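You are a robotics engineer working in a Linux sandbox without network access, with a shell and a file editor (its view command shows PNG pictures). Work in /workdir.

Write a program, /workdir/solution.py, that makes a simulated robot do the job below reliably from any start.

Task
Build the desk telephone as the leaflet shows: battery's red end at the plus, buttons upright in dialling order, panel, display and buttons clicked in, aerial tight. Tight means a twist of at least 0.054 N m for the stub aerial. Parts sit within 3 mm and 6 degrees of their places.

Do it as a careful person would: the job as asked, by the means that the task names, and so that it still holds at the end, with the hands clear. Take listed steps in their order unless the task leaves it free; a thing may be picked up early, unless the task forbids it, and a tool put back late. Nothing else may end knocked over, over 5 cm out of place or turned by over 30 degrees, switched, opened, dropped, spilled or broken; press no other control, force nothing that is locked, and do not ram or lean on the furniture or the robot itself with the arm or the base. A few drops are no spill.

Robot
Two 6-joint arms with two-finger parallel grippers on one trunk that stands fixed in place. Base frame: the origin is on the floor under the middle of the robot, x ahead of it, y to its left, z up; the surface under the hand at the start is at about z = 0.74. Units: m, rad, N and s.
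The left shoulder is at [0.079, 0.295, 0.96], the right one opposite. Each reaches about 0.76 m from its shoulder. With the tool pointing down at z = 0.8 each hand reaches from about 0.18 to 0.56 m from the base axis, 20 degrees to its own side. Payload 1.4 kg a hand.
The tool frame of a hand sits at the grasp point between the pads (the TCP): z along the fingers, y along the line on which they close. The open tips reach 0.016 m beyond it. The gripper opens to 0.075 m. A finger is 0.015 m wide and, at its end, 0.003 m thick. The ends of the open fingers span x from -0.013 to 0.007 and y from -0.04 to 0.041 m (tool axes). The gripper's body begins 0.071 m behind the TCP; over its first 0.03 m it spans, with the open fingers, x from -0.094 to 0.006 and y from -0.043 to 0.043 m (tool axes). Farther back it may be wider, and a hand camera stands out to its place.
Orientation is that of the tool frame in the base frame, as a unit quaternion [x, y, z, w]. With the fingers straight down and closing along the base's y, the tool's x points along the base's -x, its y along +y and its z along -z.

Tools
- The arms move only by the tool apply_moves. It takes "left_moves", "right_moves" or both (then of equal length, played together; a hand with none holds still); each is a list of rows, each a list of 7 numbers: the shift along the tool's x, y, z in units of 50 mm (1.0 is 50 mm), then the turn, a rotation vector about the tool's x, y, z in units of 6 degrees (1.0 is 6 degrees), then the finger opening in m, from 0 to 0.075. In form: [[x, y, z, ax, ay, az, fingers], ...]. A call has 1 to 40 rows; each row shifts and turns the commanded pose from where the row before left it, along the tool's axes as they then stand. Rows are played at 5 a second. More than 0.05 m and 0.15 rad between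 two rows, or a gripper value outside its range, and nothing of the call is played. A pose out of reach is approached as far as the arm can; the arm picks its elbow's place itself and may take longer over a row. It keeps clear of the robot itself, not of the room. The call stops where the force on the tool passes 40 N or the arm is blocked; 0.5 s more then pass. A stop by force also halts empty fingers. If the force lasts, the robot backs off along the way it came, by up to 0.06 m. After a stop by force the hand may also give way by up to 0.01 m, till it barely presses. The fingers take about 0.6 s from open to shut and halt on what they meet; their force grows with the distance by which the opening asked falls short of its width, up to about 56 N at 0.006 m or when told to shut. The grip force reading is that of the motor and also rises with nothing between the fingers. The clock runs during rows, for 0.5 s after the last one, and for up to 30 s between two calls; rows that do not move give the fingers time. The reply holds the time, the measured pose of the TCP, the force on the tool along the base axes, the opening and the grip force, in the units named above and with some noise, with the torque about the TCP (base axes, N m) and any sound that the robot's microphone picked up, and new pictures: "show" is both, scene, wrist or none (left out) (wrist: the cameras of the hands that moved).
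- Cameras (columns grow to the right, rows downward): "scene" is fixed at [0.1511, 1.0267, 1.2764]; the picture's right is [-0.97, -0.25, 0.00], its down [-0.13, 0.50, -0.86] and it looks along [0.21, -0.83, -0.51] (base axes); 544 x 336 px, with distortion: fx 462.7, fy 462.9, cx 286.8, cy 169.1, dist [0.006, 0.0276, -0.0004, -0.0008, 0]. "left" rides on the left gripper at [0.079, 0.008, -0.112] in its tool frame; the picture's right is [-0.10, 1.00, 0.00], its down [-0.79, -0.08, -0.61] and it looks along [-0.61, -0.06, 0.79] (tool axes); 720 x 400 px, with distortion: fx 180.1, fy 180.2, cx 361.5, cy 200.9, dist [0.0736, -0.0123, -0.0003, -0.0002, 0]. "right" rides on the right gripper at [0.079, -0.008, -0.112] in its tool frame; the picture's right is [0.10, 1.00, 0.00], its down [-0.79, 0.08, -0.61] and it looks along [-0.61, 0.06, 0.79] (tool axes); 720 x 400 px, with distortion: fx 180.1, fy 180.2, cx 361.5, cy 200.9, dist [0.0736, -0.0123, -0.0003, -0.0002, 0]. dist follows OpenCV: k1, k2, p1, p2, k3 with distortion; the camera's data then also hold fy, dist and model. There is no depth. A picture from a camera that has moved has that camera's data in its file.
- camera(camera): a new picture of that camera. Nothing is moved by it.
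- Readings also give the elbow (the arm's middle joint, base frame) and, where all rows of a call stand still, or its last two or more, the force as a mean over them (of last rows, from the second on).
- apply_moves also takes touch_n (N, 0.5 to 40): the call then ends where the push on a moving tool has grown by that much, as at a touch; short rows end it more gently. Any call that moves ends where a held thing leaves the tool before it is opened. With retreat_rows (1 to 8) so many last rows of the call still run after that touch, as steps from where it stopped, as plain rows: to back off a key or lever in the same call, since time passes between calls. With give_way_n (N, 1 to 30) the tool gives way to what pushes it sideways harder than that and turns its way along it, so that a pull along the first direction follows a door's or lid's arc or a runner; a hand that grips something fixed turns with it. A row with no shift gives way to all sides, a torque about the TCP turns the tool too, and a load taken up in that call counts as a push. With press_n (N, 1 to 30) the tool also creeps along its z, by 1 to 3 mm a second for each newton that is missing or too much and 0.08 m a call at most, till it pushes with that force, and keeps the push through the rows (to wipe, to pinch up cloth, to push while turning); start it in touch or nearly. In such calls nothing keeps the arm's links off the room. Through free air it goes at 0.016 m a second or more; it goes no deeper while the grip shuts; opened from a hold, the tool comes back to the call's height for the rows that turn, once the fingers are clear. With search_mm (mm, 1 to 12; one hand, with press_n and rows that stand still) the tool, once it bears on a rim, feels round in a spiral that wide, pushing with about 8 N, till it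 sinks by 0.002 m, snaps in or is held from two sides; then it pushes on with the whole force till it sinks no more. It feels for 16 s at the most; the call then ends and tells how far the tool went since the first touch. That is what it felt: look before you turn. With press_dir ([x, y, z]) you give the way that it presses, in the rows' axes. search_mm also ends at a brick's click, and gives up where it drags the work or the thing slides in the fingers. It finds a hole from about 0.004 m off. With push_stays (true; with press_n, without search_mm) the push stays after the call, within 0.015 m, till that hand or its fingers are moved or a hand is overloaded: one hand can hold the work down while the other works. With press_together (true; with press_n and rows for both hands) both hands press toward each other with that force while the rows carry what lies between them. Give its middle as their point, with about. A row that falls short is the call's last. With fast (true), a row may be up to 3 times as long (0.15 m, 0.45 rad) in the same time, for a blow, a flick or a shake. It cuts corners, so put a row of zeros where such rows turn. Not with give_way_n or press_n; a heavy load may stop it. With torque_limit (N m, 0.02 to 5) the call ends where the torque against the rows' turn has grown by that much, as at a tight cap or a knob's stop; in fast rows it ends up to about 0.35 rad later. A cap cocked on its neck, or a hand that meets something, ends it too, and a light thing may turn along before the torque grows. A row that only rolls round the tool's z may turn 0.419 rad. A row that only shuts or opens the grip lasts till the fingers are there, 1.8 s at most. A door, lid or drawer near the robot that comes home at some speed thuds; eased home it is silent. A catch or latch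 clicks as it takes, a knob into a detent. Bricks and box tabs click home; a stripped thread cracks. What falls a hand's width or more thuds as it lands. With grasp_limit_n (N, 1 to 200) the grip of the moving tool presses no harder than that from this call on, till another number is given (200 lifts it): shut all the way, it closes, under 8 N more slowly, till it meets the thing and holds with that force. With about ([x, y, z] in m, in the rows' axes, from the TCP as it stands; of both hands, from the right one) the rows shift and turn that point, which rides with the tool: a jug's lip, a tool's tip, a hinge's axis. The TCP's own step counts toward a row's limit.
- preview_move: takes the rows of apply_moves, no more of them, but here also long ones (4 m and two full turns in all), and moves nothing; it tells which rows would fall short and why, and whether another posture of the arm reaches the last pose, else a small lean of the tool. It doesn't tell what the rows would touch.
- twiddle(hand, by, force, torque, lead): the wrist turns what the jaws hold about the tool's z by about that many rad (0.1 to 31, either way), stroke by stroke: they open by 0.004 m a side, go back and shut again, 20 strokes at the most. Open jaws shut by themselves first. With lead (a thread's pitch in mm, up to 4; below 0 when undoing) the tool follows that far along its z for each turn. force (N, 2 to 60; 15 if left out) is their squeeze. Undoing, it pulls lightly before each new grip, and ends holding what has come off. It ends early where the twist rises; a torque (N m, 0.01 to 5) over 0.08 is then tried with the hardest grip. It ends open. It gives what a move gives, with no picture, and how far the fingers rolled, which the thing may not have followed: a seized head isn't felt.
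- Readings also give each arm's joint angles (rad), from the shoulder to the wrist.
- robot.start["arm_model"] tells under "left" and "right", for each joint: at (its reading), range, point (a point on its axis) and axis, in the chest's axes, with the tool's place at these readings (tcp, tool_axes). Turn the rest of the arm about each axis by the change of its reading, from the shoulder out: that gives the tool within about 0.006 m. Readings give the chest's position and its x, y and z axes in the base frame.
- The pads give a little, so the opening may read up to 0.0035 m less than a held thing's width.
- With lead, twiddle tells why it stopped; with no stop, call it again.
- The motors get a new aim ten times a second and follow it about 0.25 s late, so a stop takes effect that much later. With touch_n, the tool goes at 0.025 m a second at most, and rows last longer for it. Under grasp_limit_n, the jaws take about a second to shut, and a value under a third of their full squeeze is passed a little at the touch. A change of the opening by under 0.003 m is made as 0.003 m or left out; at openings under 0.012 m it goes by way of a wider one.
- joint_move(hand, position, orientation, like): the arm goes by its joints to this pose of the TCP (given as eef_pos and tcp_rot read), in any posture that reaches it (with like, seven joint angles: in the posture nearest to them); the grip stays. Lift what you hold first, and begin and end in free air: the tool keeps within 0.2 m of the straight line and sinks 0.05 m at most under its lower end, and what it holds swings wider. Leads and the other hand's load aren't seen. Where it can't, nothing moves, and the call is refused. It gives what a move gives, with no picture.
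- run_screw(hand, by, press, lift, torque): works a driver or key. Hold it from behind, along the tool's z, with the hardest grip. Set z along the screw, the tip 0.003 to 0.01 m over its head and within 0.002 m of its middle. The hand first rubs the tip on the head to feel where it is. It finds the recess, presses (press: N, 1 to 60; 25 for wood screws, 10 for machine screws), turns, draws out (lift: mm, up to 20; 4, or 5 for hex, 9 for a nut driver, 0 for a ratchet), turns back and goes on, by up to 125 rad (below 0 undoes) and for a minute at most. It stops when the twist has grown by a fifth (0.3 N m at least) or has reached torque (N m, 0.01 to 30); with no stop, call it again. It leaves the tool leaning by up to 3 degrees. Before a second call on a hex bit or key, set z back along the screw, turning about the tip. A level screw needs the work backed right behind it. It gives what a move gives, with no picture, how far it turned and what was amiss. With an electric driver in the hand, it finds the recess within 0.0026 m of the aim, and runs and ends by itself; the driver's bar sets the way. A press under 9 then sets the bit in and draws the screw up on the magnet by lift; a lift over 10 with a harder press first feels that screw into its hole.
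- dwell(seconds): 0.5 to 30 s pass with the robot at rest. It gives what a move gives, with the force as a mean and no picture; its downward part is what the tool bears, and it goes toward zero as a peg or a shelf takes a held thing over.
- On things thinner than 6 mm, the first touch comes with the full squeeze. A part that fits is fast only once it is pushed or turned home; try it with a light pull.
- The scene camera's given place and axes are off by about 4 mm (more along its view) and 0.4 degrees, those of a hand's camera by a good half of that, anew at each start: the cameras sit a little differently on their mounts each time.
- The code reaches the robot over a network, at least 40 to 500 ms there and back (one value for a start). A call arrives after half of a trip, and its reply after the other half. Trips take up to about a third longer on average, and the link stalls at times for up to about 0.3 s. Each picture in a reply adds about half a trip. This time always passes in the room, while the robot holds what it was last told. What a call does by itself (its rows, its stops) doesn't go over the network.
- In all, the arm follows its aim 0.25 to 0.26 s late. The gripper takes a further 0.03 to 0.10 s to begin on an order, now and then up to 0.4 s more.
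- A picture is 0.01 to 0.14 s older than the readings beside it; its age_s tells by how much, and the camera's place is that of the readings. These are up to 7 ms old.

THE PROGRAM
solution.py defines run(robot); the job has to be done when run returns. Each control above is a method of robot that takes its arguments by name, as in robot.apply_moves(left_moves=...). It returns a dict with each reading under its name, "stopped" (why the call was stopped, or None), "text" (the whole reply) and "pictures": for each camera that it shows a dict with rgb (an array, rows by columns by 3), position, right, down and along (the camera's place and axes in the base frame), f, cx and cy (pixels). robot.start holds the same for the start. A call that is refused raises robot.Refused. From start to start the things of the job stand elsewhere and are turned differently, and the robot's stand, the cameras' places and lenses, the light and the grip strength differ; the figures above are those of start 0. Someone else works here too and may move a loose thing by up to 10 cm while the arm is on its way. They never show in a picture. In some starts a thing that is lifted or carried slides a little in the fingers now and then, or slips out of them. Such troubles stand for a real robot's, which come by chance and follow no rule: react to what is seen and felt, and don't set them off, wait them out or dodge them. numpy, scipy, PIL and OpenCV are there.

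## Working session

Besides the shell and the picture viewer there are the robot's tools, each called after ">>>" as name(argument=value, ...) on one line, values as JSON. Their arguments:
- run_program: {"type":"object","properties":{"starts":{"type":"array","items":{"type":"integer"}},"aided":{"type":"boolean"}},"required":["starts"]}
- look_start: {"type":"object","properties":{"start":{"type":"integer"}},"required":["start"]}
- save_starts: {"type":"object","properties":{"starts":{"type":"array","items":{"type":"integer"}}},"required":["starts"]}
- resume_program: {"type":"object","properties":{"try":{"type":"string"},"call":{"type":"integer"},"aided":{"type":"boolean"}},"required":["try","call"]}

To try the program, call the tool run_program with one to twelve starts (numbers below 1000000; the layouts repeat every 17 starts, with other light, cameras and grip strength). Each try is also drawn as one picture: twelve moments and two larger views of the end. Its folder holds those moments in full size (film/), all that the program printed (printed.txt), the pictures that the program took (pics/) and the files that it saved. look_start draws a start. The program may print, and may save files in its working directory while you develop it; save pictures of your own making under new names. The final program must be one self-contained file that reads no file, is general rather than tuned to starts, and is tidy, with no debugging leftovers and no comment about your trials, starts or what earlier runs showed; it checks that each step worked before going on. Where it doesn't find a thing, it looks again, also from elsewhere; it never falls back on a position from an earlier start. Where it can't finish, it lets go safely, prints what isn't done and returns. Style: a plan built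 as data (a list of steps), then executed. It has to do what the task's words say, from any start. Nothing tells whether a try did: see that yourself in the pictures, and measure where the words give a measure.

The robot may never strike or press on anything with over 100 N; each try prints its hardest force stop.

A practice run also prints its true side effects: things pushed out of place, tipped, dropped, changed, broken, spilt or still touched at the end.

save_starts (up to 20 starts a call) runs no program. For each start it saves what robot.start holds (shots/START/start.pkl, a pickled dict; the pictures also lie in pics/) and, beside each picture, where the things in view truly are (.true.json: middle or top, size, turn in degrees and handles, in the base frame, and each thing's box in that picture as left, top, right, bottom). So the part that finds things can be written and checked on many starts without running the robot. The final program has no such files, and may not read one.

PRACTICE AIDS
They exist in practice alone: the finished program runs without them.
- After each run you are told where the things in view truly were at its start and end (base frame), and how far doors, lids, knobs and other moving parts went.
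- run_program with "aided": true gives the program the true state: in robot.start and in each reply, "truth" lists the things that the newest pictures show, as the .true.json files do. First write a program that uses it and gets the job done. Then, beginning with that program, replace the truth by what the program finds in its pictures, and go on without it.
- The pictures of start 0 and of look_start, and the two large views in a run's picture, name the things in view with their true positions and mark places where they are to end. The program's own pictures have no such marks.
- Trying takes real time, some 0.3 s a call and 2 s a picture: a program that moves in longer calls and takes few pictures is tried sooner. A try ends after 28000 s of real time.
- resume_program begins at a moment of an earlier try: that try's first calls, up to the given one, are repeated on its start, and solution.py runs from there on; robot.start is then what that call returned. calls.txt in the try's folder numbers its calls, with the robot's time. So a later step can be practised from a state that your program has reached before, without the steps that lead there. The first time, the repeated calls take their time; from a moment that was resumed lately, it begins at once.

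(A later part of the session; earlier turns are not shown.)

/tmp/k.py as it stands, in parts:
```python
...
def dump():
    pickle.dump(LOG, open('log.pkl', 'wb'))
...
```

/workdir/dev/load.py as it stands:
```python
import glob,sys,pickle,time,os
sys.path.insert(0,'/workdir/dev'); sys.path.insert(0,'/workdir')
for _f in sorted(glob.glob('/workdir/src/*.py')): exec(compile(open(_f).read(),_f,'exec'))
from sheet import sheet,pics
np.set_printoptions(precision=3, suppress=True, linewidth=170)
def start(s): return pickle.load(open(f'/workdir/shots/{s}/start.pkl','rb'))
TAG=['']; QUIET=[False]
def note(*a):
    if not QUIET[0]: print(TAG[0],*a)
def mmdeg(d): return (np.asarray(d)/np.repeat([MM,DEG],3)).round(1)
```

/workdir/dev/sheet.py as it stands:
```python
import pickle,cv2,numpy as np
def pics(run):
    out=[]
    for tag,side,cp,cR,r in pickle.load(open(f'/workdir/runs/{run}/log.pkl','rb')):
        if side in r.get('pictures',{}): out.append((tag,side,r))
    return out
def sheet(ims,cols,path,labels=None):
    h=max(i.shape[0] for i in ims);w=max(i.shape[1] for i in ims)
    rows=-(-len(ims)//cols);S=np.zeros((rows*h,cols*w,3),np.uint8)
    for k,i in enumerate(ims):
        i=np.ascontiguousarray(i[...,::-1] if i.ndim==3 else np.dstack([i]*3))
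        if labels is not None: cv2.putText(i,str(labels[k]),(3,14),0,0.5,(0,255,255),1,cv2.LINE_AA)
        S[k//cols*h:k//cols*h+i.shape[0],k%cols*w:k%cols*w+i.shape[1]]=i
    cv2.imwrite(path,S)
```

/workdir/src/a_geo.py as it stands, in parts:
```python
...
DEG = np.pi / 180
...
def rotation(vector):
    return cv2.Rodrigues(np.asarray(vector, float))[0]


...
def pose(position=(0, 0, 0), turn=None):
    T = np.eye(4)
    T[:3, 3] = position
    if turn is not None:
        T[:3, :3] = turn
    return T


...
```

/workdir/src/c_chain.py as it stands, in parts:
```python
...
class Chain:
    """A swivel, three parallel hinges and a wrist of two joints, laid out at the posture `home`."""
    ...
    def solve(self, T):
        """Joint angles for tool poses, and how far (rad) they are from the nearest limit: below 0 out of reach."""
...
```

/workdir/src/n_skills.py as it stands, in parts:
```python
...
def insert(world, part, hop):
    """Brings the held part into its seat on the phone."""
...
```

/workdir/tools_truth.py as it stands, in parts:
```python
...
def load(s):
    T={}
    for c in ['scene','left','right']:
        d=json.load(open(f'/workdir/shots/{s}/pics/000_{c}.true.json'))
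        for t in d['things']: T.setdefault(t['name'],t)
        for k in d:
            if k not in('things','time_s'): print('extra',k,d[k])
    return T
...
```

```bash
cd /workdir; cat src/a_geo.py src/c_chain.py src/e_hand.py src/f_calib.py src/i_room.py
```

```text
import collections
import copy
import functools
import itertools
import re

import cv2
import numpy as np
from scipy import fft
from scipy.linalg import block_diag
from scipy.ndimage import minimum
from scipy.optimize import linear_sum_assignment
from scipy.spatial import ConvexHull
from scipy.spatial.transform import Rotation

MM = 0.001
DEG = np.pi / 180
UP = np.array([0.0, 0.0, 1.0])


# ---------------------------------------------------------------- poses (4 x 4 matrices)

def unit(v):
    return v / (np.linalg.norm(v, axis=-1, keepdims=True) + 1e-12)


def rotation(vector):
    return cv2.Rodrigues(np.asarray(vector, float))[0]


def rotvec(matrix):
    return Rotation.from_matrix(matrix[:3, :3]).as_rotvec()


def pose(position=(0, 0, 0), turn=None):
    T = np.eye(4)
    T[:3, 3] = position
    if turn is not None:
        T[:3, :3] = turn
    return T


def shift(x=0.0, y=0.0, z=0.0):
    return pose((x, y, z))


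def spin(axis, degrees):
    return pose(turn=rotation(np.eye(3)["xyz".index(axis)] * degrees * DEG))


def flat_pose(x, y, z, yaw):
    return shift(x, y, z) @ spin("z", yaw)


def inverse(T):
    return pose(-T[:3, :3].T @ T[:3, 3], T[:3, :3].T)


def apply(T, points):
    return np.asarray(points, float) @ T[:3, :3].T + T[:3, 3]


def nudge(T, d):
    """T shifted by d[:3] and turned by d[3:] about its own origin, both in the outer axes."""
    return pose(T[:3, 3] + d[:3], rotation(d[3:]) @ T[:3, :3])


def gap(A, B):
    """The nudge that takes B to A."""
    return np.r_[A[:3, 3] - B[:3, 3], rotvec(A[:3, :3] @ B[:3, :3].T)]


def yaw_of(T):
    return np.degrees(np.arctan2(T[1, 0], T[0, 0]))


def wrap(degrees, period=360.0):
    return (degrees + period / 2) % period - period / 2


def angle_between(a, b):
    return np.degrees(np.arccos(np.clip(np.dot(unit(a), unit(b)), -1, 1)))




# ---------------------------------------------------------------- the arm's kinematics

JOINTS = [0, 1, 3, 4, 5, 6]


def turns_about(axis, point, angles):
    """The poses that turn by each of the angles about a line."""
    K = np.cross(np.eye(3), axis)
    angles = np.asarray(angles)[..., None, None]
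    T = np.zeros(angles.shape[:-2] + (4, 4))
    T[..., :3, :3] = np.eye(3) + np.sin(angles) * K + (1 - np.cos(angles)) * (K @ K)
    T[..., :3, 3] = point - T[..., :3, :3] @ point
    T[..., 3, 3] = 1
    return T


class Chain:
    """A swivel, three parallel hinges and a wrist of two joints, laid out at the posture `home`."""

    home = np.array([0, 0, 0, 0, np.pi / 2, 0])

    def __init__(self, model, chest):
        self.low, self.high = np.array(model["range"])[JOINTS].T
        points = apply(chest, np.array(model["point"])[JOINTS])
        axes = unit(np.array(model["axis"])[JOINTS] @ chest[:3, :3].T)
        tool = chest @ pose(model["tcp"], Rotation.from_matrix(np.array(model["tool_axes"]).T).as_matrix())
        for j, change in enumerate(self.home - np.array(model["at"])[JOINTS]):
            T = turns_about(axes[j], points[j], change)
            points[j:], axes[j:], tool = apply(T, points[j:]), axes[j:] @ T[:3, :3].T, T @ tool
        self.points, self.axes, self.tool = points, axes, tool
        self.wrist = points[5] + axes[5] * (axes[5] @ (points[4] - points[5]))

    def links(self, q):
        """How each link has moved from home, for one posture or many."""
        frames = [np.eye(4)]
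        for j in range(6):
            frames.append(frames[-1] @ turns_about(self.axes[j], self.points[j], q[..., j] - self.home[j]))
        return frames

    def forward(self, q):
        return self.links(q)[-1] @ self.tool

    def solve(self, T):
        """Joint angles for tool poses, and how far (rad) they are from the nearest limit: below 0 out of reach."""
        def planar(v):
            return v[..., 0] + 1j * v[..., 2]

        moved = T @ inverse(self.tool)
        wrist = moved[..., :3, :3] @ self.wrist + moved[..., :3, 3] - self.points[0]
        azimuth = np.arctan2(wrist[..., 1], wrist[..., 0])
        turn = turns_about(UP, np.zeros(3), -azimuth)[..., :3, :3] @ moved[..., :3, :3]
        pointing = turn @ self.axes[5]
        side = np.cross(self.axes[4], self.axes[5])
        lean = np.angle(planar(self.axes[5]) / planar(pointing))
        shoulder, elbow, hinge = planar(self.points[1:4])
        upper, fore = elbow - shoulder, hinge - elbow
        span = (np.hypot(wrist[..., 0], wrist[..., 1]) + 1j * wrist[..., 2] + planar(self.points[0]) - shoulder
                - (planar(self.wrist) - hinge) * np.exp(-1j * lean))
        cosine = (abs(span) ** 2 - abs(upper) ** 2 - abs(fore) ** 2) / (2 * abs(upper) * abs(fore))
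        bend = np.arccos(np.clip(cosine, -1, 1))
        q3 = np.angle(fore / upper) + bend
        q2 = np.angle((upper + fore * np.exp(-1j * q3)) / span)
        across = np.einsum("...ji,...j->...i", turn, turns_about(self.axes[1], np.zeros(3), lean)[..., :3, :3]
                           @ self.axes[4])
        q = np.stack([azimuth * self.axes[0, 2], q2, q3, wrap(lean - q2 - q3, 2 * np.pi),
                      np.pi / 2 + np.arcsin(np.clip(pointing[..., 1] * side[1], -1, 1)),
                      np.arctan2(across @ side, across @ self.axes[4])], axis=-1)
        room = np.minimum(q - self.low, self.high - q).min(-1)
        return q, np.minimum(room, np.where(cosine < 1, 0.5 * bend - 0.15, -0.15 - (cosine - 1)))


# ---------------------------------------------------------------- the gripper (tool axes)

OPEN = 0.075
TIP = 0.015


@functools.lru_cache(maxsize=None)
def gripper(opening_mm):
    shape = Shape(2.0)
    sections = [(15, -6.5, 3.0), (-1, -20, 5.5), (-30, -46, 13), (-58, -92, 22)]
    for side in (-1, 1):
        def at(x, thickness, z):
            return x, side * (opening_mm / 2 + thickness), z

        for pair in zip(sections, sections[1:]):
            shape.solid([at(x, t, z) for z, back, thickness in pair for x in (back, 6.5) for t in (0, thickness)],
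                        edges=False)
        front, inward = (1, 0, 0), (0, -side, 0)
        shape.edge(at(6.4, 3.15, 13.5), at(6.4, 5.36, 0), front, front)
        shape.edge(at(6.4, 5.36, -1), at(6.4, 9.72, -19), front, front)
        shape.edge(at(6.4, 0.15, 15), at(6.4, 3.15, 15), front, front, weight=3)
        shape.edge(at(5.4, 0.15, 15), at(-4.1, 0.15, 15), inward, inward)
        shape.edge(at(-8.6, 0.15, 12), at(-31, 0.87, -15), inward, inward)
    reach = max(44, opening_mm / 2 + 23)
    shape.box(-94, 7, -reach, reach, -72, -57, edges=False)
    shape.box(-94, 4, -46, 46, -95, -72, edges=False)
    shape.box(-76, -12, -32, 32, -150, -95, edges=False)
    return shape.done()


@functools.lru_cache(maxsize=None)
def hand_points(opening_mm):
    """Points on the fingers, and points on the rest of the hand (tool axes)."""
    fingers = [(x, side * (opening_mm / 2 + share * np.interp(-z, [-15, 1, 30, 58], [3.2, 5.5, 13, 22])), z)
               for z in (15, 11, 7, 2, -4, -11, -19, -28, -38, -48) for side in (-1, 1) for share in (0.3, 1)
               for x in np.linspace(-6.3 - 0.86 * (15 - z), 6.4, 4)]
    reach = max(46, opening_mm / 2 + 23)
    body = np.vstack([grid(np.linspace(-94, 7, 6), np.linspace(-reach, reach, 6), [-57]),
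                      grid([-94, 7], np.linspace(-reach, reach, 4), [-75, -95]),
                      grid([65, 85, 105], [-28, -9, 9, 28], [-98]), grid([105], [-28, 0, 28], [-118, -138])])
    return np.array(fingers) * MM, body * MM


def gripper_mask(view, tool, opening):
    """Where the hand's camera sees its own gripper."""
    mask = np.zeros_like(view.blocked)
    for corners in gripper(round(opening / MM)).corners:
        between = (corners[:, None] + corners).reshape(-1, 3) / 2
        cv2.fillConvexPoly(mask, cv2.convexHull(view.project(apply(tool, between)).round().astype(np.int32)), 1)
    mask[:5] = 1
    return cv2.dilate(mask, np.ones((5, 5), np.uint8))


# ---------------------------------------------------------------- where an arm truly is

class Calibration:
    """Learns from located pictures how an arm's true pose departs from its readings.

    Every link may sit a little askew and every joint gives under the weight beyond it. What is left
    over in the last picture is taken to hold for postures near that picture's.
    """

    noise = spread(0.6, 0.12)

    def __init__(self, chain):
        self.chain = chain
        self.pivots = np.vstack([chain.points, chain.tool[:3, 3]])
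        links = [spread(15, 1.0)] + [spread(1.5, 0.25) for _ in range(5)] + [spread(4, 0.5)]
        for link, axis in zip(links, chain.axes):
            link[3:, 3:] += np.outer(axis, axis) * (2.5 * DEG) ** 2
        self.prior = block_diag(*links, np.diag(np.full(6, 0.02 ** 2)))
        self.values, self.covariance = np.zeros(len(self.prior)), self.prior
        self.sightings = []
        self.left_over = np.zeros(6), self.noise, chain.home

    def model(self, q, derive=True):
        """The tool's poses for the postures q (n by 6), and their derivatives by the values."""
        chain = self.chain
        frames = np.array(chain.links(q)[1:])
        places = np.einsum("jnab,jb->jna", frames[..., :3, :3], chain.points) + frames[..., :3, 3]
        axes = np.einsum("jnab,jb->jna", frames[..., :3, :3], chain.axes)
        hand = frames[5, :, :3, :3] @ (chain.wrist + chain.tool[:3, 3]) / 2 + frames[5, :, :3, 3]
        loads = np.array([sum(np.einsum("na,na->n", np.cross(mass - places[j], -UP), axes[j])
                              for mass in (places[2], places[3], hand)[np.clip(j - 1, 0, 2):]) for j in range(6)])
        F, stages = np.tile(np.eye(4), (len(q), 1, 1)), []
        for j, (pivot, error) in enumerate(zip(self.pivots, self.values[:42].reshape(7, 6))):
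            stages.append((F[:, :3, :3], F[:, :3, :3] @ (pivot + error[:3]) + F[:, :3, 3]))
            F = F @ pose(pivot + error[:3], rotation(error[3:])) @ shift(*-pivot)
            if j < 6:
                F = F @ turns_about(chain.axes[j], pivot, q[:, j] - chain.home[j] + self.values[42 + j] * loads[j])
        T = F @ chain.tool
        if not derive:
            return T
        J = np.zeros((len(q), 6, len(self.values)))
        for j, (turn, place) in enumerate(stages):
            J[:, :3, 6 * j:6 * j + 3] = J[:, 3:, 6 * j + 3:6 * j + 6] = turn
            J[:, :3, 6 * j + 3:6 * j + 6] = np.cross(turn, (T[:, :3, 3] - place)[:, :, None], axis=1)
            if j < 6:
                J[:, :, 42 + j] = J[:, :, 6 * j + 3:6 * j + 6] @ chain.axes[j] * loads[j][:, None]
        return T, J

    def truth(self, read):
        """The true pose of the tool for a pose that is read, and its covariance."""
        q = self.chain.solve(read)[0]
        T, J = (item[0] for item in self.model(q[None]))
        rest, doubt, posture = self.left_over
        near = np.exp(-np.linalg.norm(q - posture) / 0.5)
        return nudge(T, near * rest), J @ self.covariance @ J.T + near ** 2 * doubt + (1.1 - near ** 2) * self.noise

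    def reading(self, T):
        """The pose that is read when the tool truly is at T."""
        read = T
        for _ in range(4):
            read = read @ inverse(self.truth(read)[0]) @ T
        return read

    def postures(self, T):
        """Roughly the joint angles that take the tool to many true poses, and their room as in Chain.solve."""
        q, room = self.chain.solve(T)
        near = room > -0.35
        if near.any():
            read = self.chain.forward(q[near]) @ np.linalg.inv(self.model(q[near], False)) @ T[near]
            q[near], room[near] = self.chain.solve(read)
        return q, room

    def move_tool(self, change):
        """Takes in that the tool lies elsewhere on the hand than the sightings so far assumed."""
        self.sightings = [(q, T @ change, weight) for q, T, weight in self.sightings]
        self.fit()

    def learn(self, read, T, information):
        """Takes in that the tool was seen at T, as surely as the information matrix says."""
        weight = np.linalg.solve(np.eye(6) + information @ self.noise, information)
        self.sightings.append((self.chain.solve(read)[0], T, (weight + weight.T) / 2))
        self.fit()

    def fit(self):
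        postures, seen, weights = map(np.array, zip(*self.sightings))
        stiffness = np.linalg.inv(self.prior)
        for step in range(4):
            poses, J = self.model(postures)
            errors = np.c_[seen[:, :3, 3] - poses[:, :3, 3],
                           Rotation.from_matrix(seen[:, :3, :3] @ poses[:, :3, :3].transpose(0, 2, 1)).as_rotvec()]
            misfit = np.einsum("na,nab,nb->n", errors, weights, errors)
            trusted = J.transpose(0, 2, 1) @ (weights / (1 + (step > 0) * misfit / 25)[:, None, None])
            if step < 3:
                self.covariance = np.linalg.inv(stiffness + (trusted @ J).sum(0))
                self.values += self.covariance @ (np.einsum("nka,na->k", trusted, errors) - stiffness @ self.values)
        gain = self.noise @ weights[-1]
        self.left_over = gain @ errors[-1], self.noise - gain @ self.noise, postures[-1]


# ---------------------------------------------------------------- keeping clear of things

STAND = 0.16, 0.857  # how far ahead and how high the robot's own platform reaches


class Relief:
    """How high things stand over each millimetre of the table, also with every thing grown sideways."""

    size = np.array([1100, 1500])
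    growths = {"fine": 2, "coarse": 11, "links": 45}

    def __init__(self, mat, bodies, columns=()):
        self.origin = mat.T[:2, 3] - [0.6, 0.75]
        ahead, left = np.ix_(*(self.origin[k] + np.arange(self.size[k]) * MM for k in (0, 1)))
        x, y = ahead - mat.T[0, 3], left - mat.T[1, 3]
        table = np.where((abs(x) < 0.175) & (abs(y) < 0.43), MAT_TOP, MAT_TOP - MAT_THICKNESS)
        leaflet = np.clip((x - 0.21) * 1.75, 0, 0.28) * (abs(y) < 0.22)
        wall, clutter, stand = 2.0 * (y < -0.565), 0.12 * (y > 0.58), 0.12 * ((ahead < STAND[0]) & (abs(left) < 0.44))
        heights = (table + leaflet + wall + clutter + stand).astype(np.float32)
        outlines = [apply(body.T, corners) for body in bodies for corners in body.shape.corners] + list(columns)
        for corners in sorted(outlines, key=lambda points: points[:, 2].max()):
            cv2.fillConvexPoly(heights, cv2.convexHull(np.array(self.cells(corners)[::-1], np.int32).T.copy()),
                               float(corners[:, 2].max()))
        self.maps = {name: cv2.dilate(heights, np.ones((2 * grow + 1,) * 2, np.uint8))
                     for name, grow in self.growths.items()}

    def cells(self, points):
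        return tuple(np.clip(np.rint((points[..., k] - self.origin[k]) / MM), 0, self.size[k] - 1).astype(np.int32)
                     for k in (0, 1))

    def over(self, name, poses, points):
        """For each pose, the least height of the points (given in its axes) over what is below them."""
        placed = (points.astype(np.float32) @ poses[:, :3, :3].transpose(0, 2, 1).astype(np.float32)
                  + poses[:, None, :3, 3].astype(np.float32))
        return (placed[..., 2] - self.maps[name][self.cells(placed)]).min(1)

    def links_clear(self, chain, q):
        frames, spots = chain.links(q), chain.points
        least = [self.over("links", frames[link], np.array(points)) for link, points in (
            (3, np.linspace(spots[2], spots[3], 5)), (4, [spots[3], 2 * spots[4] - chain.wrist]),
            (6, [chain.wrist, (2 * chain.wrist + chain.tool[:3, 3]) / 3]))]
        return np.min(least, axis=0) - 0.045

    def clearance(self, arm, tools, q, opening, fine=True):
        """How high each of the tool's poses keeps the arm over everything, less the margins its bulkier parts need."""
        fingers, body = hand_points(round(opening / MM))
        read = arm.chain.forward(q)
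        corners = body @ read[:, :3, :3].transpose(0, 2, 1) + read[:, None, :3, 3]
        off_stand = np.linalg.norm(np.maximum(corners[..., ::2] - STAND, 0), axis=-1).min(1) - 0.02
        return np.min([self.over("fine" if fine else "coarse", tools, fingers), self.over("coarse", tools, body) - 0.004,
                       self.links_clear(arm.chain, q), off_stand], axis=0)
```

```bash
cd /workdir; ls runs | tail; grep -n "twiddle\|TROUBLE\| done\|press" runs/019_start54/notes.txt | cut -c1-260 | head -120
```

```text
018_start28
018_start29
018_start30
018_start31
018_start32
018_start33
019_start51
019_start54
019_start57
019_start59
87:#65    done speaker seated 0.43 free 0.67 [ 1.4  1.3  1.4 -0.4 -2.3  0.3] 
104:#81       press 1.5 [-4.44, 1.97, 5.09] [463.6 155.9 772.2] 
109:#86    done battery seated 0.61 free 0.85 [ 0.6  0.3 -0.5  0.7 -0.  -0.7] 
136:#120       press 1.5 [-0.12, 0.35, 1.19] [437.5  66.5 776.1] 
137:#121       press 3.0 [-0.39, 0.39, 3.11] [437.2  66.3 774.9] 
138:#122       press 4.5 [-0.21, 0.22, 5.44] [437.1  66.2 774.4] 
143:#127    done board seated 0.81 free 0.86 [ 0.2  0.1 -0.   1.1 -0.1  0. ] 
160:#145       press 4.0 [-0.67, -0.25, 10.14] [408.5  55.3 796.9] 
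161:#146       press 8.0 [-2.0, 1.21, 15.64] [408.6  55.5 795.8] 
162:#147       press 11.5 [-1.36, 1.92, 22.58] [408.   55.1 795. ] 
163:#148       press 13.0 [-3.52, 2.86, 24.39] [408.   55.1 794.7] 
164:#149       press 14.5 [-3.27, 2.84, 26.47] [407.9  54.6 794.5] 
169:#154    done panel seated 0.30 free 0.73 [ 0.4 -1.   1.2  0.   0.2  0.1] 
205:#205       press 4.0 [-3.35, 2.46, 2.77] [447.7  49.7 806.3] 
206:#206       press 8.0 [3.22, -2.13, 11.43] [447.2  49.7 805. ] 
207:#207       press 12.0 [-1.44, 1.27, 13.47] [447.3  49.9 804.4] 
208:#208       press 16.0 [0.87, -0.31, 19.73] [447.1  50.  803.5] 
209:#209       press 18.1 [1.42, -0.57, 22.68] [447.1  50.2 803.1] 
210:#210       press 19.6 [-1.26, 0.99, 23.83] [446.8  49.9 802.6] 
211:#211       press 21.1 [-0.43, 2.17, 25.81] [446.7  50.1 802.1] heard: snap
213:#215    done display seated 0.77 free 0.91 [-0.5 -0.5  0.8 -0.6  0.6 -0.2] snap
230:#234       press 4.0 [0.3, 0.2, 3.12] [387.2  97.  795.7] 
231:#235       press 8.0 [3.1, 2.87, 10.78] [386.7  97.1 795.1] 
232:#236       press 12.0 [2.4, 2.33, 15.22] [386.4  97.  793.9] 
233:#237       press 15.6 [-2.64, -3.42, 16.15] [386.5  96.8 793.2] 
234:#238       press 18.9 [0.69, -0.02, 21.76] [386.6  96.4 792.6] 
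235:#239       press 20.4 [0.61, 0.01, 23.52] [386.6  96.3 792.3] 
236:#240       press 21.9 [0.3, -0.25, 24.19] [386.3  96.1 791.9] 
237:#241       press 23.4 [-2.59, -3.49, 25.29] [386.6  96.2 791.8] 
249:#250       press 4.0 [2.72, 2.63, 12.64] [386.4  97.  798.5] 
250:#251       press 8.0 [1.33, 1.06, 15.51] [386.8  96.8 797.3] 
251:#252       press 11.5 [0.04, -0.44, 17.11] [386.9  97.2 793.6] 
252:#253       press 14.5 [-2.15, -3.42, 17.23] [387.1  97.  793.2] 
253:#254       press 17.4 [0.97, 0.47, 21.99] [387.2  96.7 792.7] 
254:#255       press 18.9 [0.23, -0.48, 22.7] [386.5  96.8 792.3] 
255:#256       press 20.4 [0.71, -0.71, 24.17] [386.3  96.5 791.6] 
256:#257       press 21.9 [-2.32, -3.63, 25.25] [386.3  97.1 791.9] 
268:#271       press 4.0 [0.49, 0.11, 1.19] [386.7  97.1 796.5] 
269:#272       press 8.0 [2.26, 2.6, 9.01] [386.6  97.1 795.2] 
270:#273       press 12.0 [-2.21, -2.93, 10.43] [386.8  96.7 794.5] 
271:#274       press 16.0 [1.63, 1.22, 16.96] [386.7  96.7 793.7] 
272:#275       press 19.0 [0.75, 0.74, 20.39] [385.9  96.8 793. ] 
273:#276       press 20.9 [0.56, 0.25, 22.17] [386.1  96.4 792.6] 
274:#277       press 22.4 [-0.23, -0.51, 24.34] [386.1  96.3 792. ] 
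275:#278       press 23.9 [-0.32, -0.54, 24.87] [385.6  96.4 791.8] 
276:#279       press 25.4 [-1.68, -2.3, 26.41] [385.4  96.1 791.2] 
288:#289       press 4.0 [-0.64, -0.97, 5.49] [387.3  96.8 795. ] 
289:#290       press 8.0 [2.34, 2.49, 12.52] [387.2  96.2 794.5] 
290:#291       press 12.0 [-3.43, -4.66, 14.55] [387.   96.5 793.3] 
291:#292       press 15.8 [0.14, -0.42, 20.39] [386.5  96.6 792.6] 
292:#293       press 17.7 [-0.67, -2.01, 21.92] [386.3  96.6 792.3] 
293:#294       press 19.2 [0.42, -0.33, 23.32] [386.5  96.1 791.9] 
294:#295       press 20.7 [-0.95, -1.95, 25.39] [386.2  96.  791.7] 
299:#300    done button call seated 0.60 free 0.73 [ 0.2  0.5  0.5 -0.6 -0.8 -0. ] 
328:#332       press 4.0 [-3.26, 0.78, 5.72] [487.3 101.5 795.3] heard: snap
330:#336    done button 1 seated 0.74 free 0.96 [ 0.1  0.9  0.8 -1.2  0.6 -0.5] snap
373:#390       press 4.0 [-0.39, 0.29, 2.38] [455.6  97.1 798.5] 
374:#391       press 8.0 [-0.96, -0.16, 7.25] [455.2  97.3 796.6] heard: snap
376:#395    done button 2 seated 0.81 free 0.98 [-0.1  0.5  0.2 -0.6  0.5 -0.3] snap
393:#412       press 4.0 [-0.17, 0.64, 5.06] [417.2  96.6 796.2] 
394:#413       press 8.0 [0.85, 1.94, 11.58] [417.   96.5 795.3] heard: snap
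396:#417    done button 3 seated 0.76 free 0.96 [ 0.7  0.3  0.2 -0.4 -0.8  0.8] snappop
425:#454       press 4.0 [-0.67, 0.19, 5.45] [486.9 128.3 795.7] 
426:#455       press 8.0 [-3.83, 1.7, 11.56] [486.9 128.2 794.4] heard: snap
428:#459    done button 4 seated 0.79 free 0.96 [-0.   0.8  0.9 -1.2  0.8  0. ] snap
461:#492       press 4.0 [-1.75, -1.22, 7.44] [449.4 122.8 795.1] 
462:#493       press 8.0 [-3.4, -1.27, 12.22] [449.5 122.5 793.8] 
463:#494       press 12.0 [-5.16, -2.88, 15.21] [449.5 122.6 793.1] 
464:#495       press 15.6 [-5.82, -1.22, 20.33] [449.5 122.3 792.2] 
465:#496       press 17.5 [-7.02, -1.45, 22.78] [449.5 122.2 791.7] 
466:#497       press 19.0 [-7.69, -2.21, 24.25] [449.5 122.2 791.5] 
467:#498       press 20.5 [-8.06, -2.46, 25.29] [449.5 122.2 791.2] 
472:#503    done button 5 seated 0.66 free 0.96 [ 1.2 -0.5  0.2 -0.5 -1.7 -0.1] 
513:#558       press 4.0 [-1.47, 0.11, 6.85] [423.8 122.6 794.8] heard: snap
515:#562    done button 6 seated 0.79 free 0.98 [ 0.1  0.3  0.1 -1.1 -0.1  0.6] snap
543:#598       press 4.0 [-3.05, 1.82, 7.64] [488.1 148.7 795.8] heard: snap
545:#602    done button 7 seated 0.86 free 0.94 [ 0.1 -0.1  0.3  1.4 -0.1  0.6] snap
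584:#648       press 4.0 [-1.21, 0.07, 5.09] [455.8 150.9 797.1] heard: snap
586:#652    done button 8 seated 0.82 free 0.97 [ 0.   0.7  0.8 -0.6  0.6  0.2] snap
613:#685       press 4.0 [-0.22, -0.25, 4.91] [423.9 151.2 797.9] 
614:#686       press 8.0 [-0.94, -0.79, 11.42] [423.8 152.1 796.2] heard: snap
616:#690    done button 9 seated 0.81 free 0.97 [ 0.   0.5  0.3 -0.4  0.3 -0.8] snap
653:#738       press 4.0 [-0.54, -0.4, 5.05] [488.2 180.1 798. ] 
654:#739       press 8.0 [0.01, -0.94, 10.22] [487.9 180.1 796.8] heard: snap
656:#743    done button * seated 0.87 free 0.97 [ 0.   0.3  0.7 -1.3  0.2  0.1] snap
683:#781       press 4.0 [-0.17, 0.92, 6.79] [456.3 176.5 795.7] heard: snap
685:#785    done button 0 seated 0.83 free 0.95 [ 0.1 -0.1  0.8  2.1  0.1  0.5] snap
724:#833       press 4.0 [-0.51, -0.12, 3.85] [423.5 178.  799.8] 
725:#834       press 8.0 [0.18, -0.69, 9.77] [423.5 178.2 798.2] heard: snap
727:#838    done button # seated 0.85 free 0.98 [ 0.2  0.3  0.6 -1.3  0.2 -0.4] snap
789:#909       press 1.5 [0.77, 0.68, 3.9] [387.7  36.9 831.6] 
790:#911   twiddle the arm has no room for the strokes fingers rolled: 3.648 | strokes: 5 | stopped: the arm has no room for the strokes {'stopped': 'the arm has no room for the strokes', 't': 1568.2, 'fingers rolled': 3.648, 'strokes': 5} [ -4.2   2.   -3.5  
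791:#913   twiddle the arm has no room for the strokes fingers rolled: 0.052 | strokes: 3 | stopped: the arm has no room for the strokes {'stopped': 'the arm has no room for the strokes', 't': 1593.3, 'fingers rolled': 0.052, 'strokes': 3} [-2.3  4.3 -2.5  1. 
792:#915   twiddle the arm has no room for the strokes fingers rolled: 0.052 | strokes: 3 | stopped: the arm has no room for the strokes {'stopped': 'the arm has no room for the strokes', 't': 1617.5, 'fingers rolled': 0.052, 'strokes': 3} [-1.7  3.7 -1.  -0.4
793:#917   twiddle the arm has no room for the strokes fingers rolled: 0.052 | strokes: 3 | stopped: the arm has no room for the strokes {'stopped': 'the arm has no room for the strokes', 't': 1642.5, 'fingers rolled': 0.052, 'strokes': 3} [ 1.  -0.5 -1.6  0.6
794:#919   twiddle the arm has no room for the strokes fingers rolled: 0.052 | strokes: 3 | stopped: the arm has no room for the strokes {'stopped': 'the arm has no room for the strokes', 't': 1666.7, 'fingers rolled': 0.052, 'strokes': 3} [ 1.3 -1.8 -2.8 -0. 
796:#923    done aerial seated 0.51 free 0.64 [-0.3 -1.1 -0.  -0.2  0.4 -0.2] 
800:#929 TROUBLE lay the handset in its cradle the fingers missed the handset
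808:#940 TROUBLE lay the handset in its cradle the left arm can't get there
819:#955 TROUBLE lay the handset in its cradle the left arm can't get there
842:#979       press 1.6 [-2.54, 0.71, 0.01] [531.1 110.7 798.5] 
843:#980       press 3.3 [-3.14, 0.67, 0.85] [531.1 110.6 798.2] 
844:#981       press 4.8 [-0.37, 0.21, 4.09] [531.3 109.8 797.3] 
849:#986    done handset seated 0.49 free 0.66 [ 0.5  0.  -0.9  1.5  0.   0.1] 
```

```bash
cd /workdir; cat dev/calls.py; grep -h "settled in" runs/019_start5*/notes.txt | awk '{print $4}' | sort | uniq -c; grep -h "settled in\|  kin" runs/019_start57/notes.txt | cut -c1-120 | head -50; cd dev; python calls.py 019_start57 338 348
```

```text
"calls.py run a b : readings of calls a..b"
import sys; sys.path.insert(0,'/workdir/dev')
from load import *
np.set_printoptions(precision=1,suppress=True,linewidth=200)
d=sorted(glob.glob(f'/workdir/runs/{sys.argv[1]}*'))[0]; st,log=pickle.load(open(d+'/rec.pkl','rb')); a,b=map(int,sys.argv[2:4])
rd=lambda r,s: pose(r[s+'_eef_pos'],Rotation.from_quat(r[s+'_tcp_rot']).as_matrix()); A={s:rd(st,s) for s in ('left','right')}
for k,(n,kw,r) in enumerate(log,1):
    if n=='camera':
        if a<=k<=b: print(k,'camera',kw['camera'])
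        continue
    s=kw.get('hand') or ('left' if 'left_moves' in kw else 'right')
    for row in kw.get(s+'_moves',[]):
        row=np.array(row); A[s]=A[s]@pose((row[:3]*.05).round(4),rotation((row[3:6]*6*DEG).round(4)))
    ex=' | '.join(l for l in r['text'].split('\n') if not re.match(r'(t:|left|right|chest|truth|picture)',l))
    T=rd(r,s)
    if a<=k<=b or (ex and len(sys.argv)>4): print(k,n[:5],s[0],len(kw.get(s+'_moves',[])),T[:3,3]*1e3,'z',(T[:3,2]*100).round(),'yaw %.0f'%yaw_of(T),'lag',gap(T,A[s])/np.repeat([MM,DEG],3),'F',r[s+'_force'],'w',r[s+'_width'],ex[:300])
    if r['stopped'] or n!='apply_moves': A[s]=T
      7 1
     21 2
     11 3
      7 4
      5 5
      6 6
#59     settled in 2 [-0.2 -0.3  1.1  0.   0.1 -0.2]
#60     kin [-0.  -0.  -0.6 -0.   0.1 -0.2] 
#67     settled in 3 [-0.1 -0.5 -0.4  0.   0.2 -0.3]
#68     kin [ 0.3  0.2  0.1  0.1  0.3 -0.2] 
#87     settled in 1 [-0.1  0.4 -0.2 -0.4 -0.2 -0.1]
#88     kin [-0.2  1.6 -0.9  0.  -0.1 -0.1] 
#110     settled in 3 [-0.7  0.1  0.4  0.1  0.  -0.5]
#111     kin [-1.  -0.3  5.9 -0.   0.1 -0.5] 
#118     settled in 3 [-0.1 -0.2 -0.4 -0.3  0.2 -0.2]
#119     kin [-0.1  0.1  5.8 -0.3  0.2 -0.2] 
#127     settled in 4 [ 0.   0.5 -0.8  0.2 -0.2 -0.1]
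#128     kin [ 0.4  0.1  3.3  0.1 -0.2 -0.1] 
#155     settled in 5 [ 0.6 -0.3  0.6  0.1  0.2  0.2]
#156     kin [-0.7  0.7  0.2  0.2  0.6  0.1] 
#195     settled in 1 [-0.5 -0.   0.8 -0.5 -0.2 -0.2]
#196     kin [-0.9  0.3  3.9 -0.4 -0.1 -0.2] 
#214     settled in 4 [ 0.7 -0.1  0.9  0.5 -0.1 -0.4]
#215     kin [-1.   0.8  5.2  0.8  0.2 -0.4] 
#264     settled in 4 [ 0.1  0.4  0.2 -0.2  0.2  0.3]
#265     kin [ 0.5 -0.9  1.6 -0.4  0.2  0.2] 
#285     settled in 2 [ 0.6  0.1 -0.4  0.   0.1 -0. ]
#286     kin [ 0.  -0.1  4.8  0.1 -0.  -0.1] 
#314     settled in 6 [ 0.6  0.4  1.6  0.4 -0.4 -0.2]
#315     kin [ 0.1  0.6  1.   0.3 -0.3 -0.1] 
#335     settled in 2 [-0.5  0.2 -1.   0.5  0.2  0.1]
#336     kin [-0.3  0.   6.9  0.1 -0.2 -0.1] 
#346     settled in 6 [-1.9 -2.2 -2.2 -0.2  0.2  0.1]
#347     kin [-2.  -3.   6.7 -0.1 -0.  -0.1] 
#356     settled in 5 [-0.6  0.1  0.8  0.2 -0.1 -0. ]
#357     kin [ 1.1  0.7  4.9  0.3 -0.4 -0. ] 
#366     settled in 5 [ 0.5 -0.1  1.   0.4 -0.3  0.1]
#367     kin [ 1.2  0.2  5.2  0.6 -0.6  0.1] 
#373     settled in 2 [ 0.6 -0.1 -0.4 -0.1  0.1  0. ]
#374     kin [ 1.1  0.4  4.9 -0.1 -0.2  0. ] 
#399     settled in 3 [0.6 0.1 0.8 0.1 0.3 0. ]
#400     kin [-0.   0.2  1.5  0.1  0.5  0.1] 
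#423     settled in 5 [-0.5 -0.2 -1.  -0.1  0.2 -0.2]
#424     kin [-0.6 -0.2  3.3 -0.1  0.2 -0.2] 
#443     settled in 6 [-0.1 -0.2 -1.7 -0.  -0.2  0.2]
#444     kin [ 0.5 -0.7  5.8  0.1 -0.2  0.1] 
#451     settled in 3 [ 0.2  0.2  0.8 -0.3  0.3  0.2]
#452     kin [ 0.3 -0.3  4.4 -0.3  0.4  0.2] 
#460     settled in 4 [ 0.3  0.5  0.6  0.3 -0.2  0. ]
#461     kin [-0.1 -0.1  3.1  0.5 -0.2 -0.1] 
#475     settled in 2 [-0.4  0.2 -0.6  0.3  0.1  0.1]
#476     kin [ 0.1  0.2  5.6  0.3  0.1 -0. ] 
#503     settled in 2 [-0.4  0.1  0.2  0.4  0.1 -0.4]
#504     kin [-1.2  1.1  1.7  0.6  0.2 -0.3] 
#525     settled in 2 [ 0.3  0.   0.3 -0.5  0.6 -0. ]
#526     kin [-0.5  0.2  1.3 -0.3  0.7 -0.1] 
338 apply r 1 [373.5  35.9 812.4] z [  -3.   -5. -100.] yaw -92 lag [ 0.4  0.1 -4.6 -0.3  0.1  0.2] F [0.3, 0.7, -2.0] w 0.013 
339 apply r 8 [374.4  34.2 815.2] z [  -3.   -5. -100.] yaw -92 lag [-0.3 -0.8  0.5 -0.4  0.1  0.1] F [1.7, 2.3, -0.3] w 0.013 
340 camera right
341 apply r 8 [377.5  34.1 810.8] z [  -3.   -5. -100.] yaw -92 lag [-1.  -0.2  2.5 -0.1  0.1 -0.1] F [-2.5, -2.6, 0.4] w 0.013 
342 apply r 8 [376.6  32.8 807. ] z [  -3.   -5. -100.] yaw -92 lag [-1.2 -1.   0.8 -0.4  0.1 -0.1] F [1.0, 1.9, -0.3] w 0.013 
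343 apply r 8 [377.5  34.  810. ] z [  -3.   -5. -100.] yaw -92 lag [-0.6 -0.8  2.  -0.1  0.1 -0.1] F [-0.2, 1.2, 1.1] w 0.013 
344 apply r 8 [375.9  32.7 807. ] z [  -3.   -5. -100.] yaw -92 lag [-1.7 -1.7  0.  -0.4  0.2 -0.1] F [4.2, 5.2, 3.1] w 0.013 
345 apply r 8 [378.3  35.5 812.5] z [  -3.   -5. -100.] yaw -92 lag [-0.3  0.   3.7 -0.  -0.  -0.1] F [-0.6, -0.3, 1.5] w 0.013 
346 apply r 8 [375.   31.6 806.6] z [  -4.   -5. -100.] yaw -92 lag [-2.1 -2.   1.6 -0.5  0.3  0.1] F [4.0, 5.0, 4.6] w 0.013 
347 apply r 3 [374.8  30.8 805.4] z [  -3.   -5. -100.] yaw -92 lag [-2.2 -2.9  6.7 -0.4  0.1 -0.1] F [3.5, 4.7, 10.6] w 0.013 
348 camera right
```

```bash
cd /workdir; grep -ln "search_mm" dev/*.py; grep -n "search_mm" dev/*.py | cut -c1-220; cd dev; cat load.py; sed -n '/^#1[01][0-9] /p;/^#12[0-9] /p' ../runs/019_start57/notes.txt | cut -c1-170
```

```text
import glob,sys,pickle,time,os
sys.path.insert(0,'/workdir/dev'); sys.path.insert(0,'/workdir')
for _f in sorted(glob.glob('/workdir/src/*.py')): exec(compile(open(_f).read(),_f,'exec'))
from sheet import sheet,pics
np.set_printoptions(precision=3, suppress=True, linewidth=170)
def start(s): return pickle.load(open(f'/workdir/shots/{s}/start.pkl','rb'))
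TAG=['']; QUIET=[False]
def note(*a):
    if not QUIET[0]: print(TAG[0],*a)
def mmdeg(d): return (np.asarray(d)/np.repeat([MM,DEG],3)).round(1)
#102       seen mat 0.51 [ 1. -1.] cam [0.2 0.5 0.  0.1 0.  0.2] base:60 boar:66 1:67 2:58 6:62 9:57 *:68 0:66 [-0.  0. -0.]
#102    grip [ 0.3 -0.3 -0.7 -0.2  0.1 -0.1] w 26.9 sup 0.67 [-0.2  0.   0.3 -0.  -0.3 -0. ] sz 0.60
#105       seen mat 0.84 [ 1. -1.] cam [ 0.2  0.4 -0.6 -0.1  0.2  0.2] base:73 8:67 [0.  0.2 0.1]
#105       held 0.79 -> 0.81 [-0.3 -0.   0.3  0.  -0.2 -0. ]
#105     sight off [-2.2 -1.  23.   0.3  0.8  0.4] push 0.5
#107       seen mat 0.84 [1. 0.] cam [ 1.  -0.8  0.1  0.1 -0.  -0.1] base:74 8:63 [-0.1  0.2  0.1]
#107       held 0.79 -> 0.81 [-0.3  0.   0.5 -0.1 -0.2  0.1]
#107     sight off [ 1.  -0.4 15.1  0.3 -0.2 -0.4] push 0.81
#110     settled in 3 [-0.7  0.1  0.4  0.1  0.  -0.5]
#111     kin [-1.  -0.3  5.9 -0.   0.1 -0.5] 
#112       seen mat 0.84 [1. 0.] cam [-0.  -0.2  0.9  0.  -0.  -0. ] base:74 8:63 [0.  0.1 0. ]
#112       held 0.80 -> 0.81 [-0.2 -0.   0.3 -0.1 -0.2 -0. ]
#112     sight off [-2.5 -0.1  6.5  0.1 -0.  -0.5] push 5.3
#115       seen mat 0.83 [ 1. -1.] cam [-0.3  0.7  0.3 -0.1 -0.   0. ] base:73 8:61 [ 0.1  0.1 -0. ]
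#115       held 0.81 -> 0.82 [-0.2 -0.   0.3 -0.  -0.2 -0. ]
#115     sight off [-2.8  0.8 18.5 -0.1  0.2 -0.4] push 1.43
#118     settled in 3 [-0.1 -0.2 -0.4 -0.3  0.2 -0.2]
#119     kin [-0.1  0.1  5.8 -0.3  0.2 -0.2] 
#120       seen mat 0.84 [ 1. -1.] cam [-0.3  0.2  0.8  0.  -0.1  0.1] base:74 8:62 [0.1 0.  0. ]
#120       held 0.78 -> 0.80 [-0.1 -0.   0.2 -0.  -0.4  0. ]
#120     sight off [-1.8  0.9  6.5 -0.2  0.1 -0.1] push 7.38
#123       seen mat 0.84 [0. 1.] cam [-0.3 -0.1 -1.4 -0.1  0.1  0.1] base:74 8:52 [-0.  -0.3 -0. ]
#123       held 0.79 -> 0.82 [-0.3 -0.   0.3 -0.  -0.5 -0. ]
#123     sight off [-4.4 -1.9 12.8 -0.6  0.6 -0.1] push -1.01
#127     settled in 4 [ 0.   0.5 -0.8  0.2 -0.2 -0.1]
#128     kin [ 0.4  0.1  3.3  0.1 -0.2 -0.1] 
#129       seen mat 0.83 [ 1. -1.] cam [ 0.3  0.2  1.3  0.1 -0.1 -0. ] base:72 8:62 [-0.   0.1  0. ]
#129       held 0.78 -> 0.79 [-0.1 -0.   0.1  0.  -0.3 -0. ]
#129     sight off [-0.5  0.8  4.8  0.3 -0.4 -0.2] push 2.11
```

```bash
cd /workdir/dev; cat > t_lag.py <<'E'
import sys; sys.path.insert(0,'/workdir/dev')
from load import *
np.set_printoptions(precision=2,suppress=True,linewidth=200)
rd=lambda r,s: pose(r[s+'_eef_pos'],Rotation.from_quat(r[s+'_tcp_rot']).as_matrix())
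out=[]
for run in sys.argv[1:]:
    d=sorted(glob.glob(f'/workdir/runs/{run}*'))[0]; st,log=pickle.load(open(d+'/rec.pkl','rb'))
    A={s:rd(st,s) for s in ('left','right')}; R=dict(A)
    ch={s:Chain(st['arm_model'][s],pose(st['chest position'],np.array(st['chest axes']).T)) for s in A}
    for k,(n,kw,r) in enumerate(log,1):
        if n=='camera': continue
        s=kw.get('hand') or ('left' if 'left_moves' in kw else 'right')
        path=[A[s]]
        for row in kw.get(s+'_moves',[]):
            row=np.array(row); A[s]=A[s]@pose((row[:3]*.05).round(4),rotation((row[3:6]*6*DEG).round(4))); path.append(A[s])
        T=rd(r,s)
        if n=='apply_moves' and not r['stopped']:
            out.append(dict(run=run,k=k,s=s,path=ch[s].solve(np.array(path))[0],q0=ch[s].solve(R[s])[0],q1=ch[s].solve(T)[0],F=r[s+'_force'],T=T,A=A[s]))
        R[s]=T
        if r['stopped'] or n!='apply_moves': A[s]=T
pickle.dump(out,open('/tmp/lag.pkl','wb'))
prev=None
for o in out:
    if o['run']==sys.argv[1] and len(o['path'])==9 and 330<o['k']<400:
        p=o['path']
        print(o['k'],'aim chg',(p[-1]-p[0])/DEG,'desc',(p[-1]-p[1])/DEG,'read chg',(o['q1']-o['q0'])/DEG,'lag',(o['q1']-p[-1])/DEG)
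E
python t_lag.py 019_start57 019_start54 019_start59 019_start51
```

```text
334 aim chg [ 0.6   4.84 -7.96  5.81  2.03  0.69] desc [-0.    0.35  1.16 -1.5   0.   -0.  ] read chg [ 0.69  5.65 -9.46  6.94  1.39  0.61] lag [ 0.    0.16 -0.94  1.07 -0.48 -0.41]
335 aim chg [ 0.13 -1.15  2.24 -1.56  0.66  0.22] desc [-0.    0.39  1.08 -1.47  0.   -0.  ] read chg [ 0.01 -1.58  3.2  -2.29  0.19  0.02] lag [-0.12 -0.26  0.02  0.34 -0.96 -0.61]
339 aim chg [-0.25  0.46 -0.36  0.01 -0.14 -0.2 ] desc [-0.01  0.29  1.26 -1.55  0.   -0.01] read chg [-0.26 -0.02 -0.57  0.81 -0.13 -0.1 ] lag [ 0.02  0.27 -0.56  0.66  0.12 -0.04]
341 aim chg [-0.39  1.02 -0.53 -0.5   0.02 -0.39] desc [ 0.01  0.33  1.18 -1.51 -0.    0.01] read chg [-0.32  0.58 -0.17 -0.65 -0.08 -0.16] lag [ 0.08 -0.18 -0.2   0.51  0.03  0.18]
342 aim chg [ 0.02 -0.22  0.9  -0.68 -0.    0.02] desc [ 0.01  0.36  1.13 -1.49 -0.    0.01] read chg [ 0.01 -0.04  1.01 -0.73  0.09  0.02] lag [ 0.07 -0.   -0.09  0.46  0.12  0.18]
343 aim chg [ 0.05  0.29 -0.96  0.67 -0.    0.05] desc [-0.    0.36  1.13 -1.49  0.   -0.  ] read chg [-0.02  0.05 -0.84  0.55 -0.09 -0.02] lag [ 0.   -0.24  0.03  0.34  0.03  0.11]
344 aim chg [ 0.02 -0.19  0.6  -0.41 -0.    0.02] desc [-0.    0.32  1.21 -1.53  0.   -0.  ] read chg [ 0.07 -0.06  0.89 -0.47  0.07  0.07] lag [ 0.05 -0.11  0.32  0.28  0.11  0.16]
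345 aim chg [-0.01  0.5  -1.39  0.89  0.   -0.01] desc [-0.    0.34  1.17 -1.51  0.   -0.  ] read chg [-0.03  0.45 -2.22  1.31 -0.06 -0.03] lag [ 0.03 -0.17 -0.51  0.69  0.04  0.14]
346 aim chg [-0.01 -0.79  2.4  -1.61  0.   -0.01] desc [-0.    0.35  1.15 -1.5   0.   -0.  ] read chg [ 0.03 -0.82  3.07 -1.66  0.06 -0.13] lag [ 0.08 -0.2   0.16  0.64  0.1   0.02]
350 aim chg [ 0.08  2.3  -3.42  1.37  0.09  0.07] desc [ 0.01  0.28  1.29 -1.57 -0.    0.01] read chg [ 0.19  2.15 -4.27  2.71  0.16  0.03] lag [-0.05 -0.5   0.28  0.27  0.04 -0.27]
352 aim chg [-0.11  0.88  0.04 -0.93  0.01 -0.1 ] desc [-0.01  0.32  1.2  -1.52  0.   -0.01] read chg [-0.01  1.37 -0.89 -0.38 -0.13 -0.01] lag [ 0.05 -0.01 -0.65  0.82 -0.1  -0.18]
353 aim chg [ 0.02 -0.38  0.7  -0.33 -0.    0.02] desc [-0.01  0.34  1.17 -1.51  0.   -0.01] read chg [ 0.07 -0.32  1.12 -0.21  0.05 -0.  ] lag [ 0.1   0.05 -0.23  0.93 -0.05 -0.2 ]
354 aim chg [-0.01 -0.79  0.96 -1.1   0.03  0.05] desc [-0.01  0.33  1.16 -1.49  0.   -0.01] read chg [-0.03 -0.16  0.33 -1.1  -0.02  0.05] lag [ 0.09  0.68 -0.87  0.93 -0.1  -0.2 ]
355 aim chg [-0.   -0.61  0.59  0.03  0.   -0.  ] desc [ 0.    0.36  1.14 -1.49 -0.    0.  ] read chg [-0.18 -0.89  1.28 -0.39  0.01 -0.02] lag [-0.09  0.41 -0.18  0.51 -0.09 -0.22]
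356 aim chg [ 0.13  0.25 -0.58  0.34 -0.01  0.13] desc [ 0.    0.34  1.16 -1.5  -0.    0.  ] read chg [ 0.24 -0.3   0.22 -0.15  0.02  0.08] lag [ 0.02 -0.14  0.62  0.03 -0.07 -0.26]
360 aim chg [-0.28  0.55 -0.92  0.94 -0.26  0.04] desc [-0.01  0.29  1.23 -1.53  0.   -0.01] read chg [-0.3   0.25 -1.23  2.12 -0.12  0.11] lag [ 0.05  0.11 -0.09  0.52  0.2  -0.13]
362 aim chg [-0.27  1.75 -2.04  0.29  0.02 -0.29] desc [-0.01  0.3   1.25 -1.55  0.   -0.01] read chg [-0.22  1.43 -1.62 -0.04  0.03 -0.06] lag [ 0.1  -0.21  0.32  0.19  0.22  0.09]
363 aim chg [ 0.1  -0.21  0.59 -0.38 -0.01  0.1 ] desc [-0.01  0.31  1.22 -1.53  0.   -0.01] read chg [ 0.02 -0.13  0.85 -0.26 -0.04 -0.14] lag [ 0.03 -0.13  0.58  0.31  0.18 -0.15]
364 aim chg [ 0.   -0.76  1.01 -1.04 -0.21  0.15] desc [-0.    0.31  1.23 -1.54  0.   -0.  ] read chg [ 0.05 -0.87  0.23 -0.77 -0.2   0.11] lag [ 0.07 -0.24 -0.2   0.58  0.19 -0.18]
365 aim chg [-0.03 -0.99  2.81 -1.82  0.   -0.04] desc [-0.01  0.4   1.03 -1.43  0.   -0.01] read chg [-0.01 -0.82  3.01 -1.96 -0.02 -0.01] lag [ 0.09 -0.08  0.01  0.43  0.16 -0.15]
366 aim chg [-0.03  0.22 -0.91  0.7   0.   -0.03] desc [-0.01  0.38  1.1  -1.48  0.   -0.01] read chg [-0.08  0.04 -0.81  0.66  0.02 -0.08] lag [ 0.05 -0.25  0.11  0.39  0.17 -0.2 ]
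370 aim chg [-0.06  0.96 -1.62  1.17 -0.06  0.1 ] desc [ 0.    0.29  1.26 -1.55 -0.    0.  ] read chg [-0.03 -0.02 -0.78  1.37 -0.06 -0.03] lag [-0.   -0.5   0.87 -0.1   0.02 -0.31]
372 aim chg [-0.11  1.45 -1.38 -0.08  0.01 -0.11] desc [ 0.    0.31  1.23 -1.54 -0.    0.  ] read chg [ 0.02  2.06 -2.71  0.76 -0.01  0.02] lag [ 0.13  0.11 -0.47  0.74  0.   -0.18]
373 aim chg [ 0.02 -0.7   1.59 -0.89 -0.    0.02] desc [-0.    0.31  1.22 -1.53  0.   -0.  ] read chg [-0.05 -0.55  1.39 -0.84  0.   -0.05] lag [ 0.06  0.26 -0.67  0.79  0.01 -0.25]
389 aim chg [ 0.42  1.12  0.36 -1.5  -0.01  0.43] desc [ 0.    0.77  0.49 -1.26  0.    0.  ] read chg [ 0.54  1.19  0.06 -1.16  0.05  0.17] lag [ 0.14 -0.55  0.54  0.08  0.32  0.  ]
397 aim chg [-0.02  0.45 -0.51  0.06 -0.   -0.02] desc [ 0.    0.69  0.68 -1.36 -0.    0.  ] read chg [-0.02  0.65 -1.1   0.28 -0.03  0.09] lag [ 0.15 -0.41  0.06  0.36 -0.3  -0.61]
398 aim chg [-0.   -0.23  0.59 -0.36  0.   -0.  ] desc [-0.01  0.68  0.69 -1.38  0.   -0.01] read chg [ 0.03 -0.16  0.9  -0.58  0.03 -0.08] lag [ 0.18 -0.34  0.37  0.13 -0.28 -0.69]
399 aim chg [-0.02  0.05 -0.38  0.33  0.   -0.02] desc [-0.01  0.67  0.7  -1.38  0.   -0.01] read chg [-0.04 -0.02 -0.55  0.48  0.07 -0.04] lag [ 0.16 -0.41  0.2   0.28 -0.21 -0.72]
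```

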